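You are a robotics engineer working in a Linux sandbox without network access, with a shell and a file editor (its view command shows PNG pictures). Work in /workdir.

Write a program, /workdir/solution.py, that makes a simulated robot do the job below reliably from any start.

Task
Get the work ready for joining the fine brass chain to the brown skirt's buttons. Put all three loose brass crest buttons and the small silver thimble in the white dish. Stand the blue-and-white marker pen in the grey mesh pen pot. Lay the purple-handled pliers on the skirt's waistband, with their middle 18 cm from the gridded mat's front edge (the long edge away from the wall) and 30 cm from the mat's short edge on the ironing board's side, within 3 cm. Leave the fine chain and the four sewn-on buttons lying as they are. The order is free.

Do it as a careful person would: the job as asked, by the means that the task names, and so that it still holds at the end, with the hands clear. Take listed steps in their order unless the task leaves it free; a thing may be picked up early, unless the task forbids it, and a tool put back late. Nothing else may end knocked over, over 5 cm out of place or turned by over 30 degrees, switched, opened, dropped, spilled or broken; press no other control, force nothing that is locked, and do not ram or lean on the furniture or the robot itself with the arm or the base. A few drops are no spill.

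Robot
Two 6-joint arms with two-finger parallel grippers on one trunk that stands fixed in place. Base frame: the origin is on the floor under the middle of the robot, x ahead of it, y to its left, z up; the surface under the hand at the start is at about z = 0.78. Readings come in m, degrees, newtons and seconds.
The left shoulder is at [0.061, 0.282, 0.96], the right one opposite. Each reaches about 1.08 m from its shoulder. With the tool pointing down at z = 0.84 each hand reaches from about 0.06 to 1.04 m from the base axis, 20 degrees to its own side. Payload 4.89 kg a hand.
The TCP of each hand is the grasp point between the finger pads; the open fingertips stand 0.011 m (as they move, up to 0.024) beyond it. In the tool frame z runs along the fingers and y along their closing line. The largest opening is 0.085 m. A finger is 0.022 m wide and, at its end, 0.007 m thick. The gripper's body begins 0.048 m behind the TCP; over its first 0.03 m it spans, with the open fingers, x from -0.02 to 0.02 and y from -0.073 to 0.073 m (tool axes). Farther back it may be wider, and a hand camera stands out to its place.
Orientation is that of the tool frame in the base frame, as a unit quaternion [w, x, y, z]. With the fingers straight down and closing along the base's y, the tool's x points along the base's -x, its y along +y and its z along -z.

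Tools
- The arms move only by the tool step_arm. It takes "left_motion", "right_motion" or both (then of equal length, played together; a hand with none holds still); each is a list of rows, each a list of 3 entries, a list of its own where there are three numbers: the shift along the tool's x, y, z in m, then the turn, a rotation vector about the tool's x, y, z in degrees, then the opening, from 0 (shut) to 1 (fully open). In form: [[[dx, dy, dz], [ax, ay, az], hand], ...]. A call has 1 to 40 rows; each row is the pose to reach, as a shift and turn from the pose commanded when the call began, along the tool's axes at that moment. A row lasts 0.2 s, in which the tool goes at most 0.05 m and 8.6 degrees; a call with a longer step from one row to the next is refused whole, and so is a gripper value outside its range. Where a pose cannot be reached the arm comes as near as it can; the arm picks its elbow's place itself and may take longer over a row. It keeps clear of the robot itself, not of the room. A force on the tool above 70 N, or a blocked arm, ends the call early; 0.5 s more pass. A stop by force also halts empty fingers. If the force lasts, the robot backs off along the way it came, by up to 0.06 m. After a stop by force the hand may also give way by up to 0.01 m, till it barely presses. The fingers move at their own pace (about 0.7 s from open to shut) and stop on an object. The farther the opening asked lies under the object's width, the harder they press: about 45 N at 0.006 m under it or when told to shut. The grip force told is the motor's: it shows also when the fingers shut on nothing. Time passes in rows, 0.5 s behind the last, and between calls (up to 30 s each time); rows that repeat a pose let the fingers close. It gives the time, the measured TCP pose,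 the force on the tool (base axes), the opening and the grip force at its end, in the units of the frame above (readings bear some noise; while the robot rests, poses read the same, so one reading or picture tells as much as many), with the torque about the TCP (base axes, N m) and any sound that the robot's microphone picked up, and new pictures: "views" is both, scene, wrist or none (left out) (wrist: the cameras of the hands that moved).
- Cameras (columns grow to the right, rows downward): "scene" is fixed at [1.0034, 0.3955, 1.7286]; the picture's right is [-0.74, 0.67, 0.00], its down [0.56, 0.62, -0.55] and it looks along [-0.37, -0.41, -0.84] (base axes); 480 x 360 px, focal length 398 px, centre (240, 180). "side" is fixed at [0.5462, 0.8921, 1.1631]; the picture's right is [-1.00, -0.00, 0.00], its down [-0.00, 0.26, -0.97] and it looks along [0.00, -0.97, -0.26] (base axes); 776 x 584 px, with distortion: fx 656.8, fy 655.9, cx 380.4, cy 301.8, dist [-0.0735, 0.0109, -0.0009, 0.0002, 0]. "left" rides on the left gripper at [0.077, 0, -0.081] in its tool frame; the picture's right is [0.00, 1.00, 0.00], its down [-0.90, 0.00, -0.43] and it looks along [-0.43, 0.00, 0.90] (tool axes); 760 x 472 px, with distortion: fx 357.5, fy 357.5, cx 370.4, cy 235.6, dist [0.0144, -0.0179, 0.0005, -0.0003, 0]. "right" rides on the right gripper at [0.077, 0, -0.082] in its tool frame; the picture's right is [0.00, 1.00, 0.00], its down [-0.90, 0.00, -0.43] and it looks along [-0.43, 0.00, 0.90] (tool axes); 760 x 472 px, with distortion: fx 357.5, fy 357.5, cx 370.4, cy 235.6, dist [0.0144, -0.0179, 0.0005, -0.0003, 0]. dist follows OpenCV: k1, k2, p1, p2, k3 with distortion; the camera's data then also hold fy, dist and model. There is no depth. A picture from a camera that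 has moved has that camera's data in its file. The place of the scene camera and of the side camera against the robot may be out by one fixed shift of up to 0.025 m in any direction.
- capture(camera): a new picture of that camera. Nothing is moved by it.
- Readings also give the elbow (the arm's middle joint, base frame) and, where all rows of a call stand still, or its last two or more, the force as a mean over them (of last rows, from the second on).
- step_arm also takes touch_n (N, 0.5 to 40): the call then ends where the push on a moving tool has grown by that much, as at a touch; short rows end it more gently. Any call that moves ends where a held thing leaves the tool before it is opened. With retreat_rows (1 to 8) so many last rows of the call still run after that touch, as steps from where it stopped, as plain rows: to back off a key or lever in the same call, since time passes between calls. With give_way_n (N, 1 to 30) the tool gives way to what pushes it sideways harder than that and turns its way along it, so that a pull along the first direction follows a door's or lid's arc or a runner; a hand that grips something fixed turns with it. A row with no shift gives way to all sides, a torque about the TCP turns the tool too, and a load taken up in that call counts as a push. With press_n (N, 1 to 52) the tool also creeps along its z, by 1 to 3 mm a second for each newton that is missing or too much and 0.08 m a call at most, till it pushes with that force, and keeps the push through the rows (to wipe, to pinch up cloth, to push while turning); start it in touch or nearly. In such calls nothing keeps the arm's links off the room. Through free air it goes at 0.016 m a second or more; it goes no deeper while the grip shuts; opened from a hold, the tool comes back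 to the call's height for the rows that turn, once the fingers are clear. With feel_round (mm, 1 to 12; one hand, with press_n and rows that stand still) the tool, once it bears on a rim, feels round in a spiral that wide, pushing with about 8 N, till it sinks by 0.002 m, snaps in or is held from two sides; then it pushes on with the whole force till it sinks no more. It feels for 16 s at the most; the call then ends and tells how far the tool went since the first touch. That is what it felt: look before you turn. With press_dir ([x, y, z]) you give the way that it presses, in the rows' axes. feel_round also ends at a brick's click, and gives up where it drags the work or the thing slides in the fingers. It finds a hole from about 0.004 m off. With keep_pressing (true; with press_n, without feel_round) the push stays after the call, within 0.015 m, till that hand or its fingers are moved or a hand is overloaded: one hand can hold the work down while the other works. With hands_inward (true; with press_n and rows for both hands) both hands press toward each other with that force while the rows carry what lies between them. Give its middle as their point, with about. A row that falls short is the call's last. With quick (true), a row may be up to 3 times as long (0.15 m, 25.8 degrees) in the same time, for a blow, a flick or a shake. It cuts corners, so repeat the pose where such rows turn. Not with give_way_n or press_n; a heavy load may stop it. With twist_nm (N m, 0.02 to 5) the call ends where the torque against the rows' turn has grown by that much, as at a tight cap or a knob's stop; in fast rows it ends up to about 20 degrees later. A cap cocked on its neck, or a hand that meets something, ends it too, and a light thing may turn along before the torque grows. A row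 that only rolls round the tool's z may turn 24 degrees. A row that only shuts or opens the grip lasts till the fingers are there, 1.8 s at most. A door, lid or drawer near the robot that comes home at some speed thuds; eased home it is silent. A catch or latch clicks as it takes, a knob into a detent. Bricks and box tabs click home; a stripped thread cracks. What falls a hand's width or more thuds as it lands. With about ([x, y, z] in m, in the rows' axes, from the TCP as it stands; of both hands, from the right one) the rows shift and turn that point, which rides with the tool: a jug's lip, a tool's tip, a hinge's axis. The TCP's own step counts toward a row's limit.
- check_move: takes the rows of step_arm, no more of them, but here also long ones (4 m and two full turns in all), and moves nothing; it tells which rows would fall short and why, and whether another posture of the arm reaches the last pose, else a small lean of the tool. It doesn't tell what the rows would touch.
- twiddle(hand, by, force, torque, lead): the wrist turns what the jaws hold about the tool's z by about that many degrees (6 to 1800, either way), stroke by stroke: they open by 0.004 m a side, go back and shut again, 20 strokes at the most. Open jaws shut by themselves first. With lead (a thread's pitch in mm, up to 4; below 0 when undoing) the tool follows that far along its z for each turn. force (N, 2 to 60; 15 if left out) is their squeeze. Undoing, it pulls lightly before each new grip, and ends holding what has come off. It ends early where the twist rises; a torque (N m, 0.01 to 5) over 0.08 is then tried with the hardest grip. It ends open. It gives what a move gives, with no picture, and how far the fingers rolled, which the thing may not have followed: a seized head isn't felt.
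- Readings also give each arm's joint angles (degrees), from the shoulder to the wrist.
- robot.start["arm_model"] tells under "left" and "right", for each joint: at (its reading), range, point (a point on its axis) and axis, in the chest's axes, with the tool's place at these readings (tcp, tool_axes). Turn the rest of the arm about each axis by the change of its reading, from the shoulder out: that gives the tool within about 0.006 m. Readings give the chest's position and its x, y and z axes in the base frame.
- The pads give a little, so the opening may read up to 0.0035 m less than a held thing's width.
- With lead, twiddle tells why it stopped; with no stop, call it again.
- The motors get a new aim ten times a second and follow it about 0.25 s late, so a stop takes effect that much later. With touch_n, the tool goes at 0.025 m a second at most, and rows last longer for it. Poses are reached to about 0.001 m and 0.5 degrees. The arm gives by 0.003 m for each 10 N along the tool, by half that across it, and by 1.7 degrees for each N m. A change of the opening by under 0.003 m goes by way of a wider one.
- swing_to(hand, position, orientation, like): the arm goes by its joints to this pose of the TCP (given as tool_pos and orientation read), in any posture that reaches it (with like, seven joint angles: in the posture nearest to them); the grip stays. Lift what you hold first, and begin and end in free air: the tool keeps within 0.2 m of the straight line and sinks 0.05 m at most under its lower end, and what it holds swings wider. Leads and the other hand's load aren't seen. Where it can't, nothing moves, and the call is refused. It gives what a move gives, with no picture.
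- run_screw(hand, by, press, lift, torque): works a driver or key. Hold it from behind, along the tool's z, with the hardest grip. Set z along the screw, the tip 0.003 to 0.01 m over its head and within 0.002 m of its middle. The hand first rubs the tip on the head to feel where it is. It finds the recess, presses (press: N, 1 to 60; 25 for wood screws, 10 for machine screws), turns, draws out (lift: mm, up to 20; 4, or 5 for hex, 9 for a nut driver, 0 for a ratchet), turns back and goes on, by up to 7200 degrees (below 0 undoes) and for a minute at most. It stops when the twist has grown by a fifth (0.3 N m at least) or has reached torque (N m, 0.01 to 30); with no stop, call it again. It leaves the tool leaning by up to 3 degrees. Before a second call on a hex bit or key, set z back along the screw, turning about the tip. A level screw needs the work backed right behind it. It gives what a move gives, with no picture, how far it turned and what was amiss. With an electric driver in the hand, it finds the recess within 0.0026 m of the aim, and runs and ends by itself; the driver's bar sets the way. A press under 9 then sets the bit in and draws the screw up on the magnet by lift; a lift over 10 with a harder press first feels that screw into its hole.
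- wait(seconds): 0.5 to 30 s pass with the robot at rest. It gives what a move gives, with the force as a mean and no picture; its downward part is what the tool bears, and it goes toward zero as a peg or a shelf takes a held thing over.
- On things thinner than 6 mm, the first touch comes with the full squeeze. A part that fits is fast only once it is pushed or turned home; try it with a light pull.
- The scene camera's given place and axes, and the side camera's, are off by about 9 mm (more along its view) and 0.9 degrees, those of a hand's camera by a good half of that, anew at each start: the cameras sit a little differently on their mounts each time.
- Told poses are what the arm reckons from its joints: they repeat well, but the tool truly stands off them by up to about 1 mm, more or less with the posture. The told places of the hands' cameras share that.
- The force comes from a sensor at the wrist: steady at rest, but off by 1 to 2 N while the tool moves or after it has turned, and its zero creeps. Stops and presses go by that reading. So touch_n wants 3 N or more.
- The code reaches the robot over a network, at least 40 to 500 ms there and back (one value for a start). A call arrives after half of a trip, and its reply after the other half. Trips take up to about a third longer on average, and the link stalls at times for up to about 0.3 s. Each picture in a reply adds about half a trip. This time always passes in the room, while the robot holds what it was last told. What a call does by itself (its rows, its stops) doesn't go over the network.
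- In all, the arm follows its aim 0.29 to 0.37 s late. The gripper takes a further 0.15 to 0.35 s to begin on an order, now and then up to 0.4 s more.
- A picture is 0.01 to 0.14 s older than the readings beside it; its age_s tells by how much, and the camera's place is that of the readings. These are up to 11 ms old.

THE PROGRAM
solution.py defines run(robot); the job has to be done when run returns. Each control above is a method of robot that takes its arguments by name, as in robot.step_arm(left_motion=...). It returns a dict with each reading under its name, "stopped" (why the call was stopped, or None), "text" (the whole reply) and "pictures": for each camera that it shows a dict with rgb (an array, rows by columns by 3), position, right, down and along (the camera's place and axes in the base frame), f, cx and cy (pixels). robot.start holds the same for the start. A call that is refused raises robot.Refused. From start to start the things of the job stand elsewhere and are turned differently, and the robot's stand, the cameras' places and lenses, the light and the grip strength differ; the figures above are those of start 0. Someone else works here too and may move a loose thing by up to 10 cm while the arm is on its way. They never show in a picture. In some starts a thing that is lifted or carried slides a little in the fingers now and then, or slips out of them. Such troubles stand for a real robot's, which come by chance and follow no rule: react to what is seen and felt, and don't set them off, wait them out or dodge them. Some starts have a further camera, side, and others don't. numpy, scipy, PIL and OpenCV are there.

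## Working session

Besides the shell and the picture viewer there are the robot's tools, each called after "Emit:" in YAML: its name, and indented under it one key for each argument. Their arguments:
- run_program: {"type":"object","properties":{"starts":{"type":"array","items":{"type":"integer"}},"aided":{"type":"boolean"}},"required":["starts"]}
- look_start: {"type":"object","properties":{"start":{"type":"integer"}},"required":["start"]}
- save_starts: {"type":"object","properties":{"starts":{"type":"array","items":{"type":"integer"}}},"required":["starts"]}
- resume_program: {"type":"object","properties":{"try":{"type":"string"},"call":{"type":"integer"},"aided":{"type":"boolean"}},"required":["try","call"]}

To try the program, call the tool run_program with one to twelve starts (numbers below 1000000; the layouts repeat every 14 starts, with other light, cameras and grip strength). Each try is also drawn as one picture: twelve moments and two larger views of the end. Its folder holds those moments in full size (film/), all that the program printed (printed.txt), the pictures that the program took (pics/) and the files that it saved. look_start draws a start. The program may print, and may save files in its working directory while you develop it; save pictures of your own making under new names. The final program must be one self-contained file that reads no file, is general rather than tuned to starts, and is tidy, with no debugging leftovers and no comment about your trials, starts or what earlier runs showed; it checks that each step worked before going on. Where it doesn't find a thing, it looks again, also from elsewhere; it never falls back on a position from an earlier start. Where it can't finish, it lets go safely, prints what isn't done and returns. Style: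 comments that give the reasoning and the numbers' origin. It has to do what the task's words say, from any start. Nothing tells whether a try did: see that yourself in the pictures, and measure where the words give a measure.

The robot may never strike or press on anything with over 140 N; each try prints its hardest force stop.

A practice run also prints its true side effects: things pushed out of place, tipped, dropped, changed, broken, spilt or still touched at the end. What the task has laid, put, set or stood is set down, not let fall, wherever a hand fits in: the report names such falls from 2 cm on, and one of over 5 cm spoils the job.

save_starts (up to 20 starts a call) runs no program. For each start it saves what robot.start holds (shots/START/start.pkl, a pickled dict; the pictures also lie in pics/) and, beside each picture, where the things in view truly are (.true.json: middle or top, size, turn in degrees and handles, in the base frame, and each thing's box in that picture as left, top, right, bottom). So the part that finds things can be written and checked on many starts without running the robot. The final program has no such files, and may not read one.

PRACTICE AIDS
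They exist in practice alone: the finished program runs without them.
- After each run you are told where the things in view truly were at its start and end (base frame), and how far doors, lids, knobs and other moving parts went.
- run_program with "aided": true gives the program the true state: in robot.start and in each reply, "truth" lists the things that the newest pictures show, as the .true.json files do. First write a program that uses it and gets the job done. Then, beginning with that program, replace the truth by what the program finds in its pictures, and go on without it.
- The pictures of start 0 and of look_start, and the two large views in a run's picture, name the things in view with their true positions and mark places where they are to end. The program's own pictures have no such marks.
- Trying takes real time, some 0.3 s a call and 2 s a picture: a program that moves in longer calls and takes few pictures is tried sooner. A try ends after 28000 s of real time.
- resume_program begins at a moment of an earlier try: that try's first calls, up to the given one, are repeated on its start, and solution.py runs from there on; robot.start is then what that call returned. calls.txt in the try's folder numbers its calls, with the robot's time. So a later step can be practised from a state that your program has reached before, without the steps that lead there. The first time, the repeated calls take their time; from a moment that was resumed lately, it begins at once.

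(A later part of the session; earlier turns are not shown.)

```bash
cd /workdir && wc -l dev/core.py && sed -n 1,420p dev/core.py
```

```text
1073 dev/core.py
"""Get the skirt's work table ready: buttons and thimble into the dish, pliers onto the
waistband, marker into the pen pot.

Everything is found with the two hand cameras. Each thing is looked at again from close by
just before it is gripped, its hold is checked by the fingers' opening, and the result is
checked in a new picture. A thing that was moved or has slipped is searched for and taken anew.
The left hand works on the left half of the table (buttons, thimble), the right hand on the
right half (pliers, marker). Lengths are in metres and angles in degrees; "height" is above
the table. The sizes of the things are measured from top views of them.
"""
import itertools
from collections import namedtuple

import cv2
import numpy as np
from scipy.optimize import least_squares
from scipy.spatial.transform import Rotation

TABLE = 0.78            # from the robot's description; every grip feels for the exact surface
MAT_THICK = 0.002
MAX_OPEN = 0.085
FROM_FRONT, FROM_SIDE = 0.18, 0.30      # the pliers' place on the mat, from the task
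BUTTONS = 3

Pose = namedtuple("Pose", "pos yaw lean")
Spot = namedtuple("Spot", "xy yaw score")


# ---------------------------------------------------------------- geometry

def heading(angle):
    return np.array([np.cos(np.radians(angle)), np.sin(np.radians(angle))])


def wrap(angle):
    return (angle + 180) % 360 - 180


def ramp(x, zero, one):
    return np.clip((x - zero) / (one - zero), 0, 1)


def vertex(before, peak, after):
    """Where a parabola through three samples peaks, in samples from the middle one."""
    return np.clip(0.5 * (before - after) / min(before - 2 * peak + after, -1e-9), -0.5, 0.5)


def tool_axes(yaw, lean):
    """Fingers down, the camera looking along yaw; a lean above 0 tips the fingers toward it."""
    return (Rotation.from_euler("z", yaw, degrees=True).as_matrix() @ np.diag([-1.0, 1.0, -1.0])
            @ Rotation.from_euler("y", lean, degrees=True).as_matrix())


def pose_at(xy, height, yaw, lean=0, point=(0, 0, 0)):
    """The pose that brings a point of the tool frame to xy at that height."""
    return Pose(np.array([*xy, TABLE + height]) - tool_axes(yaw, lean) @ point, yaw, lean)


def raised(pose, rise):
    return pose._replace(pos=pose.pos + [0, 0, rise])


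def blend(a, b, share):
    return Pose(*(x + share * (y - x) for x, y in zip(a, b)))


def window(xy, half):
    return np.asarray(xy) - half, np.asarray(xy) + half


def grid(lo, hi, res):
    count = np.int32(np.round((hi - lo) / res))
    return np.meshgrid(lo[0] + res * np.arange(count[0]), lo[1] + res * np.arange(count[1]),
                       indexing="ij")


def tip_reach(opening):
    """The fingertips swing outward as they close: 0.011 beyond the TCP open, 0.024 shut."""
    return np.interp(opening, [0.025, 0.038, 0.051, 0.068, 0.085],
                     [0.024, 0.0226, 0.0205, 0.0166, 0.011])


def finger_boxes(opening):
    """Boxes (two corners, tool frame) round each finger's tip, shank, knuckle and links."""
    tip, gap = tip_reach(opening), opening / 2
    finger = [((-0.011, gap, tip - 0.008), (0.011, gap + 0.0075, tip)),
              ((-0.011, gap, tip - 0.040), (0.011, gap + 0.014, tip - 0.008)),
              ((-0.019, gap, tip - 0.058), (0.019, gap + 0.030, tip - 0.040)),
              ((-0.019, 0.010, -0.095), (0.019, 0.073, tip - 0.058))]
    return [np.array(box) * [1, side, 1] for box in finger for side in (1, -1)]


def hand_points(opening):
    """Points at most 8 mm apart that fill the fingers, the gripper's body and the camera."""
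    boxes = finger_boxes(opening) + [((-0.052, -0.038, -0.13), (0.04, 0.038, -0.08)),
                                     ((0.04, -0.02, -0.12), (0.10, 0.02, -0.08))]
    return np.array([p for box in boxes for p in itertools.product(
        *(np.linspace(a, b, int(abs(b - a) / 0.008) + 2) for a, b in zip(*box)))])


def clearance(pose, points, posts):
    """The least gap between tool points and upright cylinders (x, y, radius, height)."""
    world = pose.pos + points @ tool_axes(pose.yaw, pose.lean).T
    gap = 1.0
    for x, y, radius, height in posts:
        beside = np.hypot(world[:, 0] - x, world[:, 1] - y) - radius
        gap = min(gap, np.maximum(beside, world[:, 2] - TABLE - height).min())
    return gap


# ---------------------------------------------------------------- pictures

def tones(image):
    """Log colour as (warm, green, light): the first two hardly change with shade or exposure."""
    r, g, b = np.moveaxis(np.log(np.float32(image) + 8), -1, 0)
    return np.stack([r - b, g - (r + b) / 2, (r + g + b) / 3], -1)


class View:
    """One picture of a hand camera, with the pose and opening of the hand that took it."""

    def __init__(self, picture, tcp, tool, opening):
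        self.rgb = np.ascontiguousarray(picture["rgb"])
        self.told_pos = np.array(picture["position"], float)
        self.told_axes = np.array([picture[k] for k in ("right", "down", "along")], float).T
        self.focal = np.array([picture["f"], picture.get("fy", picture["f"])])
        self.centre = np.array([picture["cx"], picture["cy"]])
        self.dist = picture.get("dist", np.zeros(5))
        self.fingers = [tcp + np.array(list(itertools.product(*box.T))).clip(-0.07) @ tool.T
                        for box in finger_boxes(opening)]
        self.wood = np.zeros(3, np.float32)
        self.correct(np.zeros(6), margin=40)

    def camera(self, mount):
        """The camera's place and axes, given its mount's error (shift and turn, its own axes)."""
        return (self.told_pos + self.told_axes @ mount[:3],
                self.told_axes @ Rotation.from_rotvec(mount[3:]).as_matrix())

    def correct(self, mount, margin=13):
        """Apply a mount error, and blank the fingers with a border that many pixels wide."""
        self.pos, self.axes = self.camera(mount)
        self.free = np.ones(self.rgb.shape[:2], np.uint8)
        for corners in self.fingers:
            hull = cv2.convexHull(np.int32(self.project(corners)))
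            cv2.fillConvexPoly(self.free, hull, 0)
            cv2.polylines(self.free, [hull], True, 0, margin)

    def project(self, points):
        local = (points - self.pos) @ self.axes
        depth = np.maximum(local[..., 2], 1e-3)
        x, y = local[..., 0] / depth, local[..., 1] / depth
        k1, k2, p1, p2, k3 = self.dist
        r = np.minimum(x * x + y * y, 2.0)      # the lens formula holds only inside the picture
        gain = 1 + r * (k1 + r * (k2 + r * k3))
        bent = [x * gain + 2 * p1 * x * y + p2 * (r + 2 * x * x),
                y * gain + 2 * p2 * x * y + p1 * (r + 2 * y * y)]
        return np.stack(bent, -1) * self.focal + self.centre

    def plan(self, lo, hi, height, res):
        """The picture redrawn as a top view of a level plane, and where that plane is seen."""
        x, y = grid(lo, hi, res)
        pixels = np.float32(self.project(np.stack([x, y, np.full_like(x, TABLE + height)], -1)))
        image = cv2.remap(self.rgb, pixels, None, cv2.INTER_LINEAR, None, cv2.BORDER_REPLICATE)
        return image, cv2.remap(self.free, pixels, None, cv2.INTER_NEAREST) > 0


def same_points(a, b, lo, hi, reach):
    """Patches of grain and print found in both views, at most reach mm apart.

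    Gives their rays in each camera's axes, and their heights (mat or bare wood, by colour).
    """
    res, half = 0.001, 16
    wide = half + reach
    (image, seen), (other, seen_too) = a.plan(lo, hi, 0, res), b.plan(lo, hi, 0, res)
    grain, grain_too = (cv2.GaussianBlur(light, (0, 0), 0.8) - cv2.GaussianBlur(light, (0, 0), 5)
                        for light in (tones(image)[..., 2], tones(other)[..., 2]))
    shared = cv2.erode(np.uint8(seen & seen_too), np.ones((2 * wide + 1,) * 2), borderValue=0)
    corners = cv2.goodFeaturesToTrack(grain, 120, 0.002, 14, mask=shared, blockSize=15)
    found = []
    for col, row in np.int32([] if corners is None else corners[:, 0]):
        patch = np.s_[row - half:row + half + 1, col - half:col + half + 1]
        around = np.s_[row - wide:row + wide + 1, col - wide:col + wide + 1]
        fit = cv2.matchTemplate(grain_too[around], grain[patch], cv2.TM_CCOEFF_NORMED)
        i, j = np.unravel_index(fit.argmax(), fit.shape)
        if fit[i, j] > 0.7 and 0 < i < 2 * reach and 0 < j < 2 * reach:
            red, _, blue = image[patch].mean((0, 1))
            found.append([row, col, row + i - reach + vertex(*fit[i - 1:i + 2, j]),
                          col + j - reach + vertex(*fit[i, j - 1:j + 2]),
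                          MAT_THICK * (blue > 0.8 * red)])
    found = np.reshape(found, (-1, 5))
    rays = [(np.c_[lo + cells * res, np.full(len(found), TABLE)] - view.pos) @ view.axes
            for view, cells in ((a, found[:, :2]), (b, found[:, 2:4]))]
    return *rays, found[:, 4]


def calibrate(views, lo, hi):
    """The mount error that makes one camera's views of the table agree with each other.

    The camera sits some 5 mm and 0.5 degrees off its told place, too much for a button. The
    first pass allows for all of that; the second is narrow enough to rule out the next grid line.
    """
    mount, expected = np.zeros(6), np.repeat([0.005, 0.01], 3)

    def landing(view, rays, heights, error):
        pos, axes = view.camera(error)
        rays = rays @ axes.T
        return pos[:2] + rays[:, :2] * ((TABLE + heights - pos[2]) / rays[:, 2])[:, None]

    def gaps(error, pairs):
        apart = [landing(a, rays, heights, error) - landing(b, others, heights, error)
                 for a, b, rays, others, heights in pairs]
        return np.r_[np.concatenate(apart).ravel(), 0.0003 * error / expected]

    for reach in (18, 4):
        pairs = [(a, b, *same_points(a, b, lo, hi, reach))
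                 for a, b in itertools.combinations(views, 2)]
        for scale in (0.003, 0.001, 0.0004):    # ever harder on matches that aren't on the table
            mount = least_squares(gaps, mount, args=(pairs,), loss="cauchy", f_scale=scale,
                                  x_scale=0.01).x
        for view in views:
            view.correct(mount)
    return mount


def wood_tone(views):
    """Bare wood fills most of the table's front strip; all colours are judged against it."""
    plans = [view.plan(np.array([0.45, -0.6]), np.array([0.70, 0.6]), 0, 0.005) for view in views]
    return np.median(np.concatenate([tones(image[seen]) for image, seen in plans]), 0)


def mosaic(views, lo, hi, height, res):
    """Tones against the wood's in one top view; near and steep views count most."""
    x, y = grid(lo, hi, res)
    total = weight = 0
    for view in views:
        image, seen = view.plan(lo, hi, height, res)
        above = view.pos[2] - TABLE - height
        far = (x - view.pos[0]) ** 2 + (y - view.pos[1]) ** 2 + above ** 2
        share = np.float32(seen * above ** 2 / far ** 3)[..., None]
        total, weight = total + share * (tones(image) - view.wood), weight + share
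    return total / np.maximum(weight, 1e-9), weight[..., 0] > 0


# ---------------------------------------------------------------- finding round things

# rings: (height, radius, the part of it that shows as an edge), which make up the outline.
# bands: (height, inner radius, outer radius, range of warm, range of green), colours that must
# hold. Against the wood, neutral white or grey is about -0.45 warm and -0.04 green, the mat's
# navy -0.8 and -0.09, brass 0 and +0.05, the skirt -0.25 and -0.19.
Round = namedtuple("Round", "res least rings bands")
ROUND = {
    # Its back shows rings within rings. The second band keeps out the buttons sewn to the skirt.
    "button": Round(0.001, 0.28,
                    [(0.0035, r, "all") for r in (0.0105, 0.010, 0.0085, 0.006, 0.004)],
                    [(0.003, 0, 0.008, (-0.28, 0.4), (0.015, 0.10)),
                     (0.003, 0.014, 0.020, (-1.5, 0.5), (-0.125, 0.2))]),
    # A cone that mirrors its surroundings, so it may be anything from grey to the wood's colour.
    "thimble": Round(0.001, 0.44,
                     [(0.022, 0.0047, "all"), (0.001, 0.0088, "near"), (0.006, 0.008, "sides"),
                      (0.011, 0.0074, "sides"), (0.016, 0.0066, "sides")],
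                     [(0.011, 0, 0.005, (-0.54, 0.08), (-0.065, 0.012))]),
    "dish": Round(0.002, 0.5, [(0.0195, 0.0497, "all")],
                  [(0.016, 0.034, 0.045, (-0.62, -0.2), (-0.12, 0.03))]),
    "pot": Round(0.002, 0.45,
                 [(0.097, 0.040, "all"), (0.097, 0.037, "all"), (0.003, 0.0405, "near"),
                  (0.030, 0.040, "sides"), (0.065, 0.040, "sides")],
                 [(0.097, 0.035, 0.040, (-0.72, -0.12), (-0.12, 0.03))]),
}


def edge_field(image):
    """Edge directions as vectors of doubled angle: about 1 long for a clear edge, less for grain."""
    smooth = cv2.GaussianBlur(tones(image), (0, 0), 0.8) * np.float32([1, 2, 1])
    gx, gy = np.gradient(smooth, axis=(0, 1))
    power = (gx * gx + gy * gy).sum(-1) + 0.04 ** 2
    return (gx * gx - gy * gy).sum(-1) / power, (2 * gx * gy).sum(-1) / power


def outline_fit(view, rings, lo, hi, res):
    """For every place: how well the edges follow an outline there, and how much of it is seen."""
    pad = int(max(radius for _, radius, _ in rings) / res) + 3
    x, y = grid(lo, hi, res)
    away = np.arctan2(y - view.pos[1], x - view.pos[0])
    fields, fit, seen, whole = {}, 0, 0, 0
    for height in {height for height, _, _ in rings}:
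        image, free = view.plan(lo - pad * res, hi + pad * res, height, res)
        fields[height] = np.float32(np.dstack([*edge_field(image), free]) * free[..., None])
    for angle in range(0, 360, 15):
        facing = np.cos(away - np.radians(angle))
        shown = {"all": np.float32(1), "near": np.float32(facing < 0.3),
                 "sides": np.float32(abs(facing) < 0.27)}
        for height, radius, part in rings:
            down, across = -pad - radius * heading(angle) / res
            field = cv2.warpAffine(fields[height], np.array([[1, 0, across], [0, 1, down]]),
                                   x.shape[::-1])
            fit = fit + shown[part] * (field[..., :2] @ np.float32(heading(2 * angle)))
            seen, whole = seen + shown[part] * field[..., 2], whole + shown[part]
    return fit / whole, seen / whole


def band_holds(views, xy, band):
    height, inner, outer, warm, green = band
    res = outer / 12
    colour, seen = mosaic(views, *window(xy, outer), height, res)
    x, y = grid(*window((0, 0), outer), res)
    inside = seen & (np.hypot(x, y) >= inner) & (np.hypot(x, y) <= outer)
    if not inside.any():
        return False
    mean = colour[inside].mean(0)
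    return warm[0] < mean[0] < warm[1] and green[0] < mean[1] < green[1]


def find_round(views, kind, lo, hi):
    """The places between lo and hi where a round thing of that kind shows, best first."""
    fit, seen = np.sum([outline_fit(view, kind.rings, lo, hi, kind.res) for view in views], 0)
    score = np.float32(fit / np.maximum(seen, 1))
    size = 2 * int(0.012 / kind.res) + 1        # no two of them are nearer than 12 mm
    peak = (score > kind.least) & (score == cv2.dilate(score, np.ones((size, size))))
    spots = []
    for i, j in np.argwhere(peak[1:-1, 1:-1]) + 1:
        cell = [i + vertex(*score[i - 1:i + 2, j]), j + vertex(*score[i, j - 1:j + 2])]
        xy = lo + kind.res * np.array(cell)
        if all(band_holds(views, xy, band) for band in kind.bands):
            spots.append(Spot(xy, 0.0, score[i, j]))
    return sorted(spots, key=lambda spot: -spot.score)


# ---------------------------------------------------------------- finding flat things

def strip(start, end, *offsets):
    """Points on lines along a thing's axis; the arguments are in mm."""
    return np.array([(x, y) for x in range(start, end + 1, 2) for y in offsets]) / 1000


def handles(offset, end=0):
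    """Points offset mm outside the middle lines of the pliers' handles, from the pivot back."""
    x = np.arange(-76, end + 1, 2)
    y = np.interp(x, [-77, -65, -50, -40, -30, -20, -10, 0],
                  [21.5, 22.7, 21, 18.5, 14.5, 9.5, 6.5, 11]) + offset
    return np.r_[np.c_[x, y], np.c_[x, -y]] / 1000


def paints(colour):
    """How far each place has the marker's blue and white, the handles' purple, a metal's grey."""
    warm, green, _ = np.moveaxis(colour, -1, 0)
    return {"blue": ramp(warm, -0.75, -1.25),
            "white": ramp(warm, -0.15, -0.35) * ramp(warm, -0.95, -0.7) * ramp(green, -0.25, -0.15),
            "purple": ramp(green, -0.20, -0.33) * ramp(warm, -0.25, -0.40),
            "grey": ramp(warm, -0.04, -0.24)}


# parts: (paint, points, weight); a weight below 0 marks where that paint must not be.
Flat = namedtuple("Flat", "height least parts")
FLAT = {
    # 135 mm long, x from its middle toward the 48 mm cap; the other end is blue for 8 mm.
    "marker": Flat(0.009, 0.6, [
        ("blue", strip(22, 66, -7, -3, 3, 7), 0.5),
        ("blue", np.r_[strip(22, 66, -15, 15), strip(72, 78, -6, 0, 6), strip(8, 16, -4, 4)], -0.7),
        ("white", strip(-56, 14, -6, -2, 2, 6), 0.35), ("white", strip(-56, 14, -13, 13), -0.15),
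        ("blue", strip(-66, -62, -4, 0, 4), 0.15), ("blue", strip(-56, 6, -4, 4), -0.3)]),
    # x from the pivot toward the nose; a spring holds the handles at this spread.
    "pliers": Flat(0.005, 0.55, [("purple", np.r_[handles(-1), handles(1)], 1.0),
                                 ("purple", np.r_[handles(8), handles(-8, -24)], -1.0)]),
    # On its side the thimble is a grey patch of 22 by 15 mm with bare wood all round.
    "tipped thimble": Flat(0.007, 0.5, [
        ("grey", strip(-8, 8, -5, -2, 2, 5), 1.0),
        ("grey", np.r_[strip(-14, 14, -14, 14), strip(16, 18, -8, 0, 8),
                       strip(-18, -16, -8, 0, 8)], -1.5)]),
}


def best_fit(views, kind, lo, hi, res, yaws):
    pad = int(0.085 / res)                      # no part lies farther from a thing's origin
    colour, seen = mosaic(views, lo - pad * res, hi + pad * res, kind.height, res)
    maps = {paint: np.float32(share * seen) for paint, share in paints(colour).items()}
    fits = []
    for yaw in yaws:
        stencils = {paint: np.zeros((2 * pad + 1,) * 2, np.float32) for paint, _, _ in kind.parts}
        for paint, points, weight in kind.parts:
            cells = np.round(points @ [heading(yaw), heading(yaw + 90)] / res) + pad
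            np.add.at(stencils[paint], tuple(np.int32(cells).T), weight / len(points))
        score = sum(cv2.matchTemplate(maps[paint], stencil, cv2.TM_CCORR)
                    for paint, stencil in stencils.items())
        cell = np.unravel_index(score.argmax(), score.shape)
        fits.append(Spot(lo + res * np.array(cell), wrap(yaw), score[cell]))
    return max(fits, key=lambda spot: spot.score)


def find_flat(views, kind, lo, hi):
    """The best fit of a flat thing between lo and hi, as a list of one or none."""
    rough = best_fit(views, kind, lo, hi, 0.002, range(0, 360, 6))
    spot = best_fit(views, kind, *window(rough.xy, 0.008), 0.001, rough.yaw + np.arange(-6, 7))
    return [spot] if spot.score > kind.least else []


def find(views, name, lo, hi):
    if name in ROUND:
        return find_round(views, ROUND[name], lo, hi)
    return find_flat(views, FLAT[name], lo, hi)


def find_pliers_place(views):
    """Where the pliers' middle belongs, with the mat's yaw; None unless both edges show.

    An edge is a straight run of wood beside the mat's navy border. The wall is ahead of the
    robot and the ironing board on its right, so the two edges face -x and -y.
    """
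    lo, hi, res = np.array([0.55, -0.85]), np.array([1.15, 0.45]), 0.002
    colour, seen = mosaic(views, lo, hi, MAT_THICK, res)
    wood = ramp(colour[..., 0], -0.35, -0.15) * seen
    navy = ramp(colour[..., 0], -0.35, -0.55) * ramp(colour[..., 2], -0.1, -0.4) * seen
    cells = np.stack(grid(lo, hi, res), -1)

    def edge(yaw, axis):
        """The length, offset and yaw of the longest edge across that direction."""
        step = np.roll(wood, 2, axis) * np.roll(navy, -2, axis)
        bins = np.int32(np.round((cells @ heading(yaw) + 2) / res))
        votes = np.convolve(np.bincount(bins.ravel(), step.ravel()), np.ones(3) / 3, "same")
        return votes.max() * res, votes.argmax() * res - 2, yaw
```

```bash
cd /workdir && sed -n 420,900p dev/core.py
```

```text
    front_length, front, yaw = max(edge(yaw, 0) for yaw in np.arange(-20, 20.1, 0.25))
    side_length, side, _ = edge(yaw + 90, 1)
    if front_length < 0.25 or side_length < 0.07:
        return None
    xy = (front + FROM_FRONT) * heading(yaw) + (side + FROM_SIDE) * heading(yaw + 90)
    return Spot(xy, yaw, side_length)


# ---------------------------------------------------------------- one hand

# What a hand holds: where it was gripped, the least opening that still means "held", and
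# points on its underside (tool frame).
Load = namedtuple("Load", "pose width points")


class Hand:
    def __init__(self, robot, side):
        self.robot, self.side, self.state = robot, side, robot.start
        self.mirror = 1 if side == "left" else -1
        self.opening = MAX_OPEN                 # as asked for; sent along with every row
        self.turned = 0.0                       # keeps the yaw continuous beyond 180 degrees
        self.load = None
        self.mount = self.wood = None

    @property
    def axes(self):
        w, x, y, z = self.state[self.side + "_orientation"]
        return Rotation.from_quat([x, y, z, w]).as_matrix()

    @property
    def pose(self):
        _, across, along = self.axes.T
        yaw = self.turned + wrap(np.degrees(np.arctan2(-across[0], across[1])) - self.turned)
        lean = np.degrees(np.arctan2(-along[:2] @ heading(yaw), -along[2]))
        return Pose(np.array(self.state[self.side + "_tool_pos"]), yaw, lean)

    @property
    def width(self):
        return self.state[self.side + "_grip_width"]

    @property
    def dropped(self):
        return self.load is not None and self.width < self.load.width

    def rows(self, poses):
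        pos, back = self.pose.pos, self.axes.T
        return [[(back @ (pose.pos - pos)).tolist(),
                 Rotation.from_matrix(back @ tool_axes(pose.yaw, pose.lean))
                 .as_rotvec(degrees=True).tolist(), self.opening / MAX_OPEN] for pose in poses]

    def step(self, rows, **options):
        """Run rows and say why they stopped. After a call that broke off, read the arm anew."""
        try:
            self.state = self.robot.step_arm(**{self.side + "_motion": rows}, **options)
            return self.state["stopped"] or ""
        except self.robot.Refused:
            self.state = self.robot.wait(seconds=0.5)
            return "refused"

    def move(self, goal, speed=0.045, touch=None):
        """Go straight to a pose, by at most speed per row; False if something stopped the hand.

        Free moves start and end softly, which makes their middle 1.5 times as fast as their mean.
        """
        for _ in range(4):
            start = self.pose
            turn = np.hypot(goal.yaw - start.yaw, goal.lean - start.lean)
            count = int(1.5 * max(np.linalg.norm(goal.pos - start.pos) / speed, turn / 8)) + 1
            shares = np.arange(1, count + 1)[:40] / count
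            if not touch:
                shares = shares ** 2 * (3 - 2 * shares)
            stopped = self.step(self.rows([blend(start, goal, share) for share in shares]),
                                **({"touch_n": touch} if touch else {}))
            self.turned = blend(start, goal, shares[-1] / 2).yaw
            self.turned = self.pose.yaw
            again = stopped == "refused" or ("left the tool" in stopped and self.load is None)
            if not again and (stopped or count <= 40):
                return not stopped
        return False

    def reaches(self, *poses):
        """Whether the arm, as it is bent now, can pass through these poses."""
        legs = zip((self.pose, *poses), poses)
        rows = self.rows([blend(a, b, share) for a, b in legs for share in (0.25, 0.5, 0.75, 1)])
        try:
            reply = self.robot.check_move(**{self.side + "_motion": rows})
        except self.robot.Refused:
            return False
        return "every row is in reach" in reply["text"]

    def route(self, goal, posts):
        """Up, across and down, 8 mm clear of the posts.

        A load goes as low as it can, so that it comes to no harm if it slips. An empty hand
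        crosses the table above a pot with the marker in it, wherever that may stand by now.
        """
        start, points = self.pose, hand_points(self.opening)
        level = max(start.pos[2], goal.pos[2])
        if self.load is not None:
            points = np.r_[hand_points(self.width), self.load.points]
        elif np.linalg.norm((goal.pos - start.pos)[:2]) > 0.06:
            level = max(level, TABLE + 0.18)
        for z in level + np.arange(0, 0.25, 0.01):
            up, over = raised(start, z - start.pos[2]), raised(goal, z - goal.pos[2])
            if all(clearance(blend(up, over, share), points, posts) > 0.008
                   for share in np.linspace(0, 1, 25)):
                break
        return [pose for pose, skip in ((up, start), (over, goal))
                if abs(pose.pos[2] - skip.pos[2]) > 0.002] + [goal]

    def travel(self, goal, posts):
        """Go to a pose round the posts; False if the hand didn't get there with its load."""
        for pose in self.route(goal, posts):
            if not self.move(pose, 0.045 if self.load is None else 0.025) or self.dropped:
                return False
        return np.linalg.norm(self.pose.pos - goal.pos) < 0.006

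    def grip(self, opening):
        self.opening = opening
        self.step([[[0, 0, 0], [0, 0, 0], opening / MAX_OPEN]])

    def take(self, pose, back_off, squeezes, widths, underside):
        """Grip at a pose whose fingertips are on the table; True if the thing comes up too.

        The fingers feel for the surface and back off from it, then close through the squeezes.
        The opening must end between the widths. underside is in the base frame.
        """
        self.move(raised(pose, 0.012))
        self.move(raised(pose, -0.008), 0.003, touch=4)
        # Cloth on the mat is the highest that anything lies on; above that a finger is on a thing.
        if self.pose.pos[2] < pose.pos[2] + 0.009:
            self.move(raised(self.pose, back_off))
            opening = self.opening
            for squeeze in squeezes:
                self.grip(squeeze)
            if widths[0] < self.width < widths[1]:
                self.load = Load(self.pose, widths[0], (underside - self.pose.pos) @ self.axes)
                if self.move(raised(self.pose, 0.012), 0.008) and not self.dropped:
                    return True
            self.load = None
            self.grip(opening)
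        self.move(raised(self.pose, 0.03))
        return False

    def set_down(self, pose, retreat=0.05):
        """Lower the load to a pose, or until it touches, and let go; False if it left early."""
        self.move(raised(pose, 0.012), 0.015)
        if not self.dropped:
            self.move(pose, 0.003, touch=3)
        if self.dropped:
            return False
        self.release(retreat)
        return True

    def release(self, retreat, gap=0.007):
        """Open by the gap, wait 1.2 s for the late gripper, and draw back along the fingers."""
        start = self.pose
        away = start._replace(pos=start.pos - retreat * self.axes[:, 2])
        self.opening, self.load = min(self.width + gap, MAX_OPEN), None
        shares = [0] * 6 + [0.05, 0.15, 0.35, 0.6, 0.85, 1]
        if self.step(self.rows([blend(start, away, share) for share in shares])):
            self.grip(self.opening)
            self.move(away, 0.02)

    def look(self):
        picture = self.robot.capture(camera=self.side)["pictures"][self.side]
        view = View(picture, self.pose.pos, self.axes, self.width)
        if self.mount is not None:
            view.correct(self.mount)
            view.wood = self.wood
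        return view

    def look_down(self, xy, height, yaw, posts):
        """A picture with xy nearly under the camera; at arm's length the hand leans out to it."""
        if self.load is None:
            self.opening = MAX_OPEN
        poses = [pose_at(xy + ahead * heading(yaw), height, yaw, lean)
                 for ahead, lean in ((0.03, 0), (-0.02, -12))]
        self.travel(next((pose for pose in poses if self.reaches(pose)), poses[-1]), posts)
        return self.look()

    def survey(self, posts):
        """Overlapping views of this hand's half of the table; the first ones calibrate it.

        They differ in height, yaw and lean, so that each part of the mount's error shows.
        """
        views = []
        if self.load is None:
            self.opening = MAX_OPEN
        for x, y, height, yaw, lean in ((0.60, 0.52, 0.32, 0, 0), (0.50, 0.42, 0.28, 0, 0),
                                        (0.50, 0.10, 0.28, 0, 0), (0.66, 0.20, 0.22, 70, 12),
                                        (0.66, 0.36, 0.22, -70, -10), (0.78, 0.46, 0.24, 0, 0),
                                        (0.76, 0.22, 0.22, 0, 0)):
            self.travel(pose_at((x, self.mirror * y), height, self.mirror * yaw, lean), posts)
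            views.append(self.look())
        if self.mount is None:
            self.mount = calibrate(views, np.array([0.40, -0.75]), np.array([1.0, 0.75]))
            self.wood = wood_tone(views)
            for view in views:
                view.wood = self.wood
        return views

    def park(self, posts):
        """Beside the trunk, off the table and out of the other arm's way."""
        self.opening = MAX_OPEN
        self.travel(pose_at((0.33, self.mirror * 0.55), 0.37, 0), posts)


# ---------------------------------------------------------------- the job

# A button is only 2.5 mm thick at its rim. Level fingertips ride up on so thin an edge, but the
# low corners of slightly leaning fingers bite it, if they meet it close to its middle line.
BUTTON_LEAN, LOW_CORNER = 10, np.array([-0.011, 0, 0.024])
# Each new try turns the hand to other facets of the rim and varies how far the corners reach
# past the middle line.
BUTTON_YAWS = (0, -34, 34, -56, 56, -11, 79, -79, 11)
BUTTON_BITES = (0.0007, 0.0007, 0.0012, 0.0002, 0.0007, 0.0017, -0.0002)
DISH_FLOOR, DISH_SPOT = 0.004, 0.016    # four spots this far out fit its flat floor, 23 mm apart
CARRY = 0.030                           # underside of a load: 1 cm over the dish's rim
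PLIERS_NECK, PLIERS_MIDDLE = 0.009, 0.023       # behind the pivot
# The marker is gripped 20 mm from one end by a hand that leans 30 degrees away from the other.
# Leaning 48 degrees the other way then hangs it 12 degrees off upright, the camera clear of the pot.
MARKER_HALF, MARKER_HOLD, MARKER_LEAN, POT_LEAN = 0.0675, 0.047, 30, -48
POT_RIM = 0.098
HALVES = {"left": (np.array([0.39, -0.25]), np.array([0.97, 0.70])),
          "right": (np.array([0.39, -0.70]), np.array([0.97, 0.28]))}


class Job:
    def __init__(self, robot):
        self.left, self.right = Hand(robot, "left"), Hand(robot, "right")
        # The dish, the pot and whatever is not yet where it belongs.
        self.seen = {name: [] for name in ("dish", "pot", "pliers", "marker", "button", "thimble")}
        self.pliers_place = None
        self.in_dish = []                       # buttons, from the dish's middle
        self.thimble_spot = None                # likewise, where the thimble was let go
        self.thimble_tipped = self.pot_filled = self.aim_trued = False

    # ------------------------------------------------------------ what is where

    def posts(self, but=None):
        """All known things but one as upright cylinders (x, y, radius, height)."""
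        shapes = {"dish": [(0, 0.051, 0.021)] + [(0, 0.03, 0.027)] * (self.thimble_spot is not None),
                  "pot": [(0, 0.055, 0.142) if self.pot_filled else (0, 0.042, POT_RIM)],
                  "button": [(0, 0.0105, 0.008)], "thimble": [(0, 0.012, 0.024)],
                  "marker": [(x, 0.011, 0.022) for x in np.linspace(-0.058, 0.058, 11)],
                  "pliers": [(0.022, 0.011, 0.01), (0, 0.014, 0.01), (-0.025, 0.018, 0.01),
                             (-0.055, 0.028, 0.01)]}
        return [(*(spot.xy + along * heading(spot.yaw)), radius, height)
                for name, spots in self.seen.items() for spot in spots if spot is not but
                for along, radius, height in shapes[name]]

    def belongs(self, name, spot):
        """Whether a thing seen there is already where the task wants it."""
        if name in ("button", "thimble"):
            return any(np.linalg.norm(spot.xy - dish.xy) < 0.045 for dish in self.seen["dish"])
        if name == "pliers" and self.pliers_place is not None:
            middle = spot.xy - PLIERS_MIDDLE * heading(spot.yaw)
            return np.linalg.norm(middle - self.pliers_place.xy) < 0.018    # the task allows 0.03
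        return False

    def note(self, name, views, lo, hi):
        """Replace what is known of a kind of thing between lo and hi by what the views show."""
        def outside(spot):
            return (spot.xy < lo).any() or (spot.xy > hi).any()

        def on_its_own(spot):
            return all(np.hypot(x - spot.xy[0], y - spot.xy[1]) > radius
                       for x, y, radius, _ in self.posts())

        kept, self.seen[name] = list(filter(outside, self.seen[name])), []
        found = [spot for spot in find(views, name, lo, hi) if not self.belongs(name, spot)]
        if name == "thimble":                   # bits of bigger things can look much like it
            found = list(filter(on_its_own, found))
            self.thimble_tipped = not found
            found = found or list(filter(on_its_own, find(views, "tipped thimble", lo, hi)))
        self.seen[name] = (found + kept)[:BUTTONS if name == "button" else 1]

    def search_near(self, hand, name, xy):
        """Look from three sides at all places where a thing pushed or dropped at xy may be."""
        views = [hand.look_down(xy, 0.21, yaw, self.posts()) for yaw in (-70, 0, 70)]
        self.note(name, views, *window(xy, 0.15))

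    def search_all(self, hand, name):
        self.note(name, hand.survey(self.posts()), *HALVES[hand.side])

    def confirm(self, hand, name, view):
        """The dish or the pot as a view shows it; if it has left, search for it and give None."""
        known = self.seen[name][0]
        found = find([view], name, *window(known.xy, 0.04))
        if found:
            self.seen[name] = found[:1]
            return found[0]
        self.search_near(hand, name, known.xy)
        if not self.seen[name]:
            self.search_all(hand, name)
        return None

    def survey(self):
        self.left.park([])
        views = {"right": self.right.survey([])}
        self.right.park([])
        views["left"] = self.left.survey([])
        both = views["left"] + views["right"]
        self.pliers_place = find_pliers_place(both)
        for name, side in (("dish", "left"), ("pot", "right"), ("pliers", "right"),
                           ("marker", "right"), ("button", "left"), ("thimble", "left")):
            self.note(name, views[side], *HALVES[side])

    # ------------------------------------------------------------ taking things

    def approach(self, hand, name, spot, grips, opening, above):
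        """Go above the best of the grips and look; gives it and where the thing now is, or None.

        grips come in the order of preference; 5 mm of room for the open hand is enough.
        """
        points, others = hand_points(opening), self.posts(but=spot)
        rooms = [min(clearance(grip, points, others), 0.005) for grip in grips]
        ranked = sorted(zip(rooms, grips), key=lambda pair: -round(pair[0], 3))
        grip = next((grip for room, grip in ranked if room > -0.001
                     and hand.reaches(*hand.route(raised(grip, above), others), grip)), None)
        hand.opening = opening
        if grip is None or not hand.travel(raised(grip, above), others):
            self.search_near(hand, name, spot.xy)
            return None
        kind = "tipped thimble" if name == "thimble" and self.thimble_tipped else name
        found = find([hand.look()], kind, *window(spot.xy, 0.016))
        self.seen[name] = found[:1] + [other for other in self.seen[name] if other is not spot]
        if not found:
            self.search_near(hand, name, spot.xy)
            return None
        turned = abs(wrap(found[0].yaw - spot.yaw)) > 10 and name in FLAT
        if turned or np.linalg.norm(found[0].xy - spot.xy) > 0.007:
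            return None                         # the grip was chosen for another place
        return grip, found[0]

    def true_aim(self, hand, spot):
        """Take the last of the camera's error out where it matters: just above a button.

        An error turns with the hand and the button doesn't, so three yaws tell them apart.
        """
        self.aim_trued = True
        start, terms, places = hand.pose, [], []
        for turn in (-65, 65, 0):
            pose = pose_at(spot.xy, CARRY, start.yaw + turn, BUTTON_LEAN, LOW_CORNER)
            if not hand.reaches(pose) or not hand.travel(pose, self.posts()):
                return
            view = hand.look()
            found = find([view], "button", *window(spot.xy, 0.008))
            if not found:
                return
            terms.append(np.c_[np.eye(2), heading(pose.yaw), heading(pose.yaw + 90)])
            places.append(found[0].xy)
        terms, places = np.concatenate(terms), np.concatenate(places)
        answer = np.linalg.lstsq(terms, places, rcond=None)[0]
        if abs(terms @ answer - places).max() < 0.0007:
            hand.mount[:3] -= np.append(terms[-2:, 2:] @ answer[2:], 0) @ view.told_axes

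    def take_button(self, hand, spot, failures):
        def grip_at(xy, yaw):
            bite = BUTTON_BITES[failures % len(BUTTON_BITES)]
            return pose_at(xy + bite * heading(yaw), 0, yaw, BUTTON_LEAN, LOW_CORNER)

        liked = BUTTON_YAWS[failures % len(BUTTON_YAWS)]
        yaws = sorted(np.arange(-15, 16) * 11.25, key=lambda yaw: abs(yaw - liked))
        for _ in range(2):
            ready = self.approach(hand, "button", spot, [grip_at(spot.xy, yaw) for yaw in yaws],
                                  0.034, CARRY)
            if not ready:
                return False
            grip, spot = ready
            if self.aim_trued:
                break
            self.true_aim(hand, spot)
        # Closing in stages lets the pads meet the rim slowly; 5 mm under its 21 mm gives 25 N.
        return hand.take(grip_at(spot.xy, grip.yaw), 0.0011, (0.0255, 0.022, 0.016),
                         (0.0192, 0.024), np.array([[*spot.xy, TABLE + MAT_THICK]]))

    def take_thimble(self, hand, spot, failures):
        def grip_at(xy, yaw):
            return pose_at(xy, tip_reach(0.04), yaw)

        if self.thimble_tipped:                 # across it, with the fingertips under its middle
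            yaws, back_off = [wrap(spot.yaw + turn) for turn in (0, 180, 90, 270)], 0.003
            yaws = sorted(yaws[:2], key=abs) + yaws[2:]
        else:                                   # high enough to pass over buttons in the dish
            liked, back_off = BUTTON_YAWS[failures % len(BUTTON_YAWS)], 0.009
            yaws = sorted(range(-90, 91, 15), key=lambda yaw: abs(yaw - liked))
        ready = self.approach(hand, "thimble", spot, [grip_at(spot.xy, yaw) for yaw in yaws],
                              0.04, 0.035)
        if not ready:
            return False
        grip, spot = ready
        return hand.take(grip_at(spot.xy, grip.yaw), back_off, (0.025, 0.010), (0.012, 0.025),
                         np.array([[*spot.xy, TABLE]]))

    def take_pliers(self, hand, spot, failures):
        """By the neck, where the guards are 25 mm wide and the weight is about in balance."""
        def grip_at(spot, yaw):
            return pose_at(spot.xy - PLIERS_NECK * heading(spot.yaw), tip_reach(opening), yaw)

        opening = 0.038 if failures % 2 else 0.045
        grips = [grip_at(spot, spot.yaw + turn) for turn in (0, -180, 180)]
        ready = self.approach(hand, "pliers", spot, grips, opening, 0.045)
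        if not ready:
            return False
        grip, seen = ready
        outline = np.r_[handles(3), strip(0, 32, 0)] @ [heading(seen.yaw), heading(seen.yaw + 90)]
        # The fingertips reach up to 2.5 mm farther as they close.
        return hand.take(grip_at(seen, grip.yaw + wrap(seen.yaw - spot.yaw)), 0.0025, (0.018,),
                         (0.0205, 0.032), np.c_[seen.xy + outline, np.full(len(outline), TABLE)])

    def take_marker(self, hand, spot, failures):
        """Near its cap if there is room, else near its other end; yaw points to the held end."""
        def grip_at(xy, yaw):
            # The pads hold it 17 mm beyond the TCP; their low corners touch 8 mm under that.
            return pose_at(xy + MARKER_HOLD * heading(yaw), 0.010, yaw, MARKER_LEAN, (0, 0, 0.017))

        grips = [grip_at(spot.xy, spot.yaw + turn) for turn in (0, -360, 360, -180, 180)
                 if abs(spot.yaw + turn) < 220]
        ready = self.approach(hand, "marker", spot, grips, 0.032 if failures % 2 else 0.04, 0.04)
        if not ready:
            return False
        grip, seen = ready
        yaw = grip.yaw + wrap(seen.yaw - spot.yaw)
        line = seen.xy + np.outer(np.linspace(-MARKER_HALF, MARKER_HALF, 15), heading(yaw))
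        return hand.take(grip_at(seen.xy, yaw), 0.0028, (0.0,), (0.012, 0.026),
                         np.c_[line, np.full(len(line), TABLE)])

    # ------------------------------------------------------------ putting things

    def free_spot(self):
        """The direction of a spot on the dish's floor with no button on it, or the roomiest."""
        def room(angle):
            return min([0.021] + [np.linalg.norm(DISH_SPOT * heading(angle) - button)
                                  for button in self.in_dish])

        return max((90, -90, 0, 180, 45, -45, 135, -135), key=room)

    def put_in_dish(self, hand, name):
        """A button is let go 5 mm over the floor: a finger that pressed on the slope would tip
        the light dish. The hand looks outward, which keeps its fingers over the dish's middle."""
        angle = self.free_spot()
        spot = DISH_SPOT * heading(angle)
        yaw, lean, gap = (np.clip(angle, -90, 90), BUTTON_LEAN, 0.005) if name == "button" \
            else (wrap(angle * 2) / 2, 0, 0.001)
        for _ in range(3):
            if not self.seen["dish"] or not hand.travel(
                    pose_at(self.seen["dish"][0].xy + spot, CARRY, yaw, lean, hand.load.points[0]),
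                    self.posts()):
                return False
            before = self.seen["dish"][0]
            dish = self.confirm(hand, "dish", hand.look())
            if dish and np.linalg.norm(dish.xy - before.xy) < 0.008:
                break
        else:
            return False
        if not hand.set_down(pose_at(dish.xy + spot, DISH_FLOOR + gap, yaw, lean,
                                     hand.load.points[0])):
            return False
        if name == "button":
            self.look_in_dish(hand)
        else:
            self.thimble_spot = spot
        return True

    def put_pliers(self, hand, _):
        """Lay them along the waistband, nose to its near end, which keeps the handles off the
        sewn buttons. They travel over the mat's bare front strip, never over the chain."""
        place = self.pliers_place
        ahead, along = heading(place.yaw), heading(place.yaw + 90)
        nose = hand.axes @ (hand.load.points[-1] * [1, 1, 0])
        yaw = place.yaw + (-90 if nose[:2] @ heading(hand.pose.yaw) > 0 else 90)
        # 6 mm of the 30 that are allowed go toward the band's middle, to have more of them on it.
        end = place.xy + (0.006 - PLIERS_MIDDLE + PLIERS_NECK) * along
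        turning = end - 0.11 * ahead
        entry = turning + ((hand.pose.pos[:2] - turning) @ along) * along
        grip = hand.load.pose.pos[2] - TABLE
        stops = [pose_at(end, grip + 0.022, yaw)]
        if np.linalg.norm(hand.pose.pos[:2] - end) > 0.08:
```

```bash
cd /workdir && cat dev/data.py dev/t_core.py && ls dev runs && cat mont.py
```

```text
import json,cv2,numpy as np,glob,pickle,os
RUNS=['runs/009_start1','runs/009_start6']+[f'runs/013_start{s}' for s in (2,3,4,5,7,8,9,10,11,12,13,14)]
def load(run,View,tags=None):
    out=[]
    for i,l in enumerate(json.load(open(f'/workdir/{run}/log.json'))):
        if tags and not any(l['tag'].startswith(t) for t in tags): continue
        c=dict(l['cam']); c['rgb']=cv2.imread(f'/workdir/{run}/d{i:03d}.png')[...,::-1]
        v=View(c,np.array(l['tcp']),np.array(l['R']),l['w']); v.l=l; v.i=i; v.run=run; v.name=run.split('start')[1]+':%d'%i; out.append(v)
    return out
def true(v,name): return [t for t in v.l['truth'] if t['name']==name]
import sys,time; sys.path[:0]=['dev','.']
from core import *; from data import *
B='spare crest button'; NAME=dict(button=B,thimble='thimble',dish='white dish',pot='pen pot',marker='fabric marker')
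CAL={}
class R: start={}
for r in RUNS:
    V=load(r,View); t0=time.time(); W={}
    for side,vs in (('left',V[:5]),('right',V[5:10])):
        CAL[r,side]=calibrate(vs,np.array([.4,-.75]),np.array([1.,.75])),wood_tone(vs)
    for v in V: v.correct(CAL[r,v.l['side']][0]); v.wood=CAL[r,v.l['side']][1]
    t1=time.time(); o=[]
    for name,side in (("dish", "left"), ("pot", "right"), ("button", "left"), ("thimble", "left")):
        vs=V[:5] if side=='left' else V[5:10]; T=np.array(list({tuple(t['centre'][:2]) for v in vs for t in true(v,NAME[name])}))
        o.append(' '.join('%.2f(%.1f)'%(s.score,e*1000) if (e:=np.linalg.norm(T-s.xy,axis=1).min())<.01 else 'F%.2f@%.2f,%.2f'%(s.score,*s.xy) for s in find(vs,name,*HALVES[side]))+' |')
    p=find_pliers_place(V[:10]); b0=np.array(min(t['centre'] for v in V[:5] for t in true(v,B)))-[.765,.21,0]
    print('%-3s'%r.split('start')[1],*o,np.round((p.xy-b0[:2]-[.91,-.307])*1000),round(t1-t0),round(time.time()-t1))
pickle.dump(CAL,open('dev/cal2.pkl','wb'))
dev:
base0.py
cal.pkl
cal2.pkl
cand.pkl
collect.py
collect2.py
cols.py
core.py
crops.py
data.py
ids.txt
t_cal.py
t_calx.py
t_cand.py
t_cand2.py
t_core.py
t_det.py
t_err.py
t_pl.py
t_ring.py
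t_sh.py
v1.py
v1x.py
v2.py
v3.py
vis0.py

runs:
002_start0
003_start0
004_start0
005_start0
006_start0
007_start0
008_start0
009_start1
009_start6
010_start1
011_start0
011_start1
011_start10
011_start11
011_start2
011_start3
011_start4
011_start5
011_start6
011_start7
011_start8
011_start9
012_start0
012_start1
012_start10
012_start11
012_start2
012_start3
012_start4
012_start5
012_start6
012_start7
012_start8
012_start9
013_start10
013_start11
013_start12
013_start13
013_start14
013_start2
013_start3
013_start4
013_start5
013_start7
013_start8
013_start9
014_start3
015_start3
016_start3
import sys,cv2,numpy as np
def mont(ims,cols,w=None):
    if w: ims=[cv2.resize(i,(w,int(i.shape[0]*w/i.shape[1])),interpolation=cv2.INTER_AREA) for i in ims]
    H=max(i.shape[0] for i in ims);W=max(i.shape[1] for i in ims)
    rows=(len(ims)+cols-1)//cols
    o=np.zeros((rows*H,cols*W,3),np.uint8)
    for k,i in enumerate(ims):
        r,c=divmod(k,cols); o[r*H:r*H+i.shape[0],c*W:c*W+i.shape[1]]=i
    return o
if __name__=='__main__':
    out,cols,w=sys.argv[1],int(sys.argv[2]),int(sys.argv[3])
    ims=[]
    for f in sys.argv[4:]:
        i=cv2.imread(f); cv2.putText(i,f[-32:],(5,18),0,.55,(0,255,255),1); ims.append(i)
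    cv2.imwrite(out,mont(ims,cols,w or None))
```

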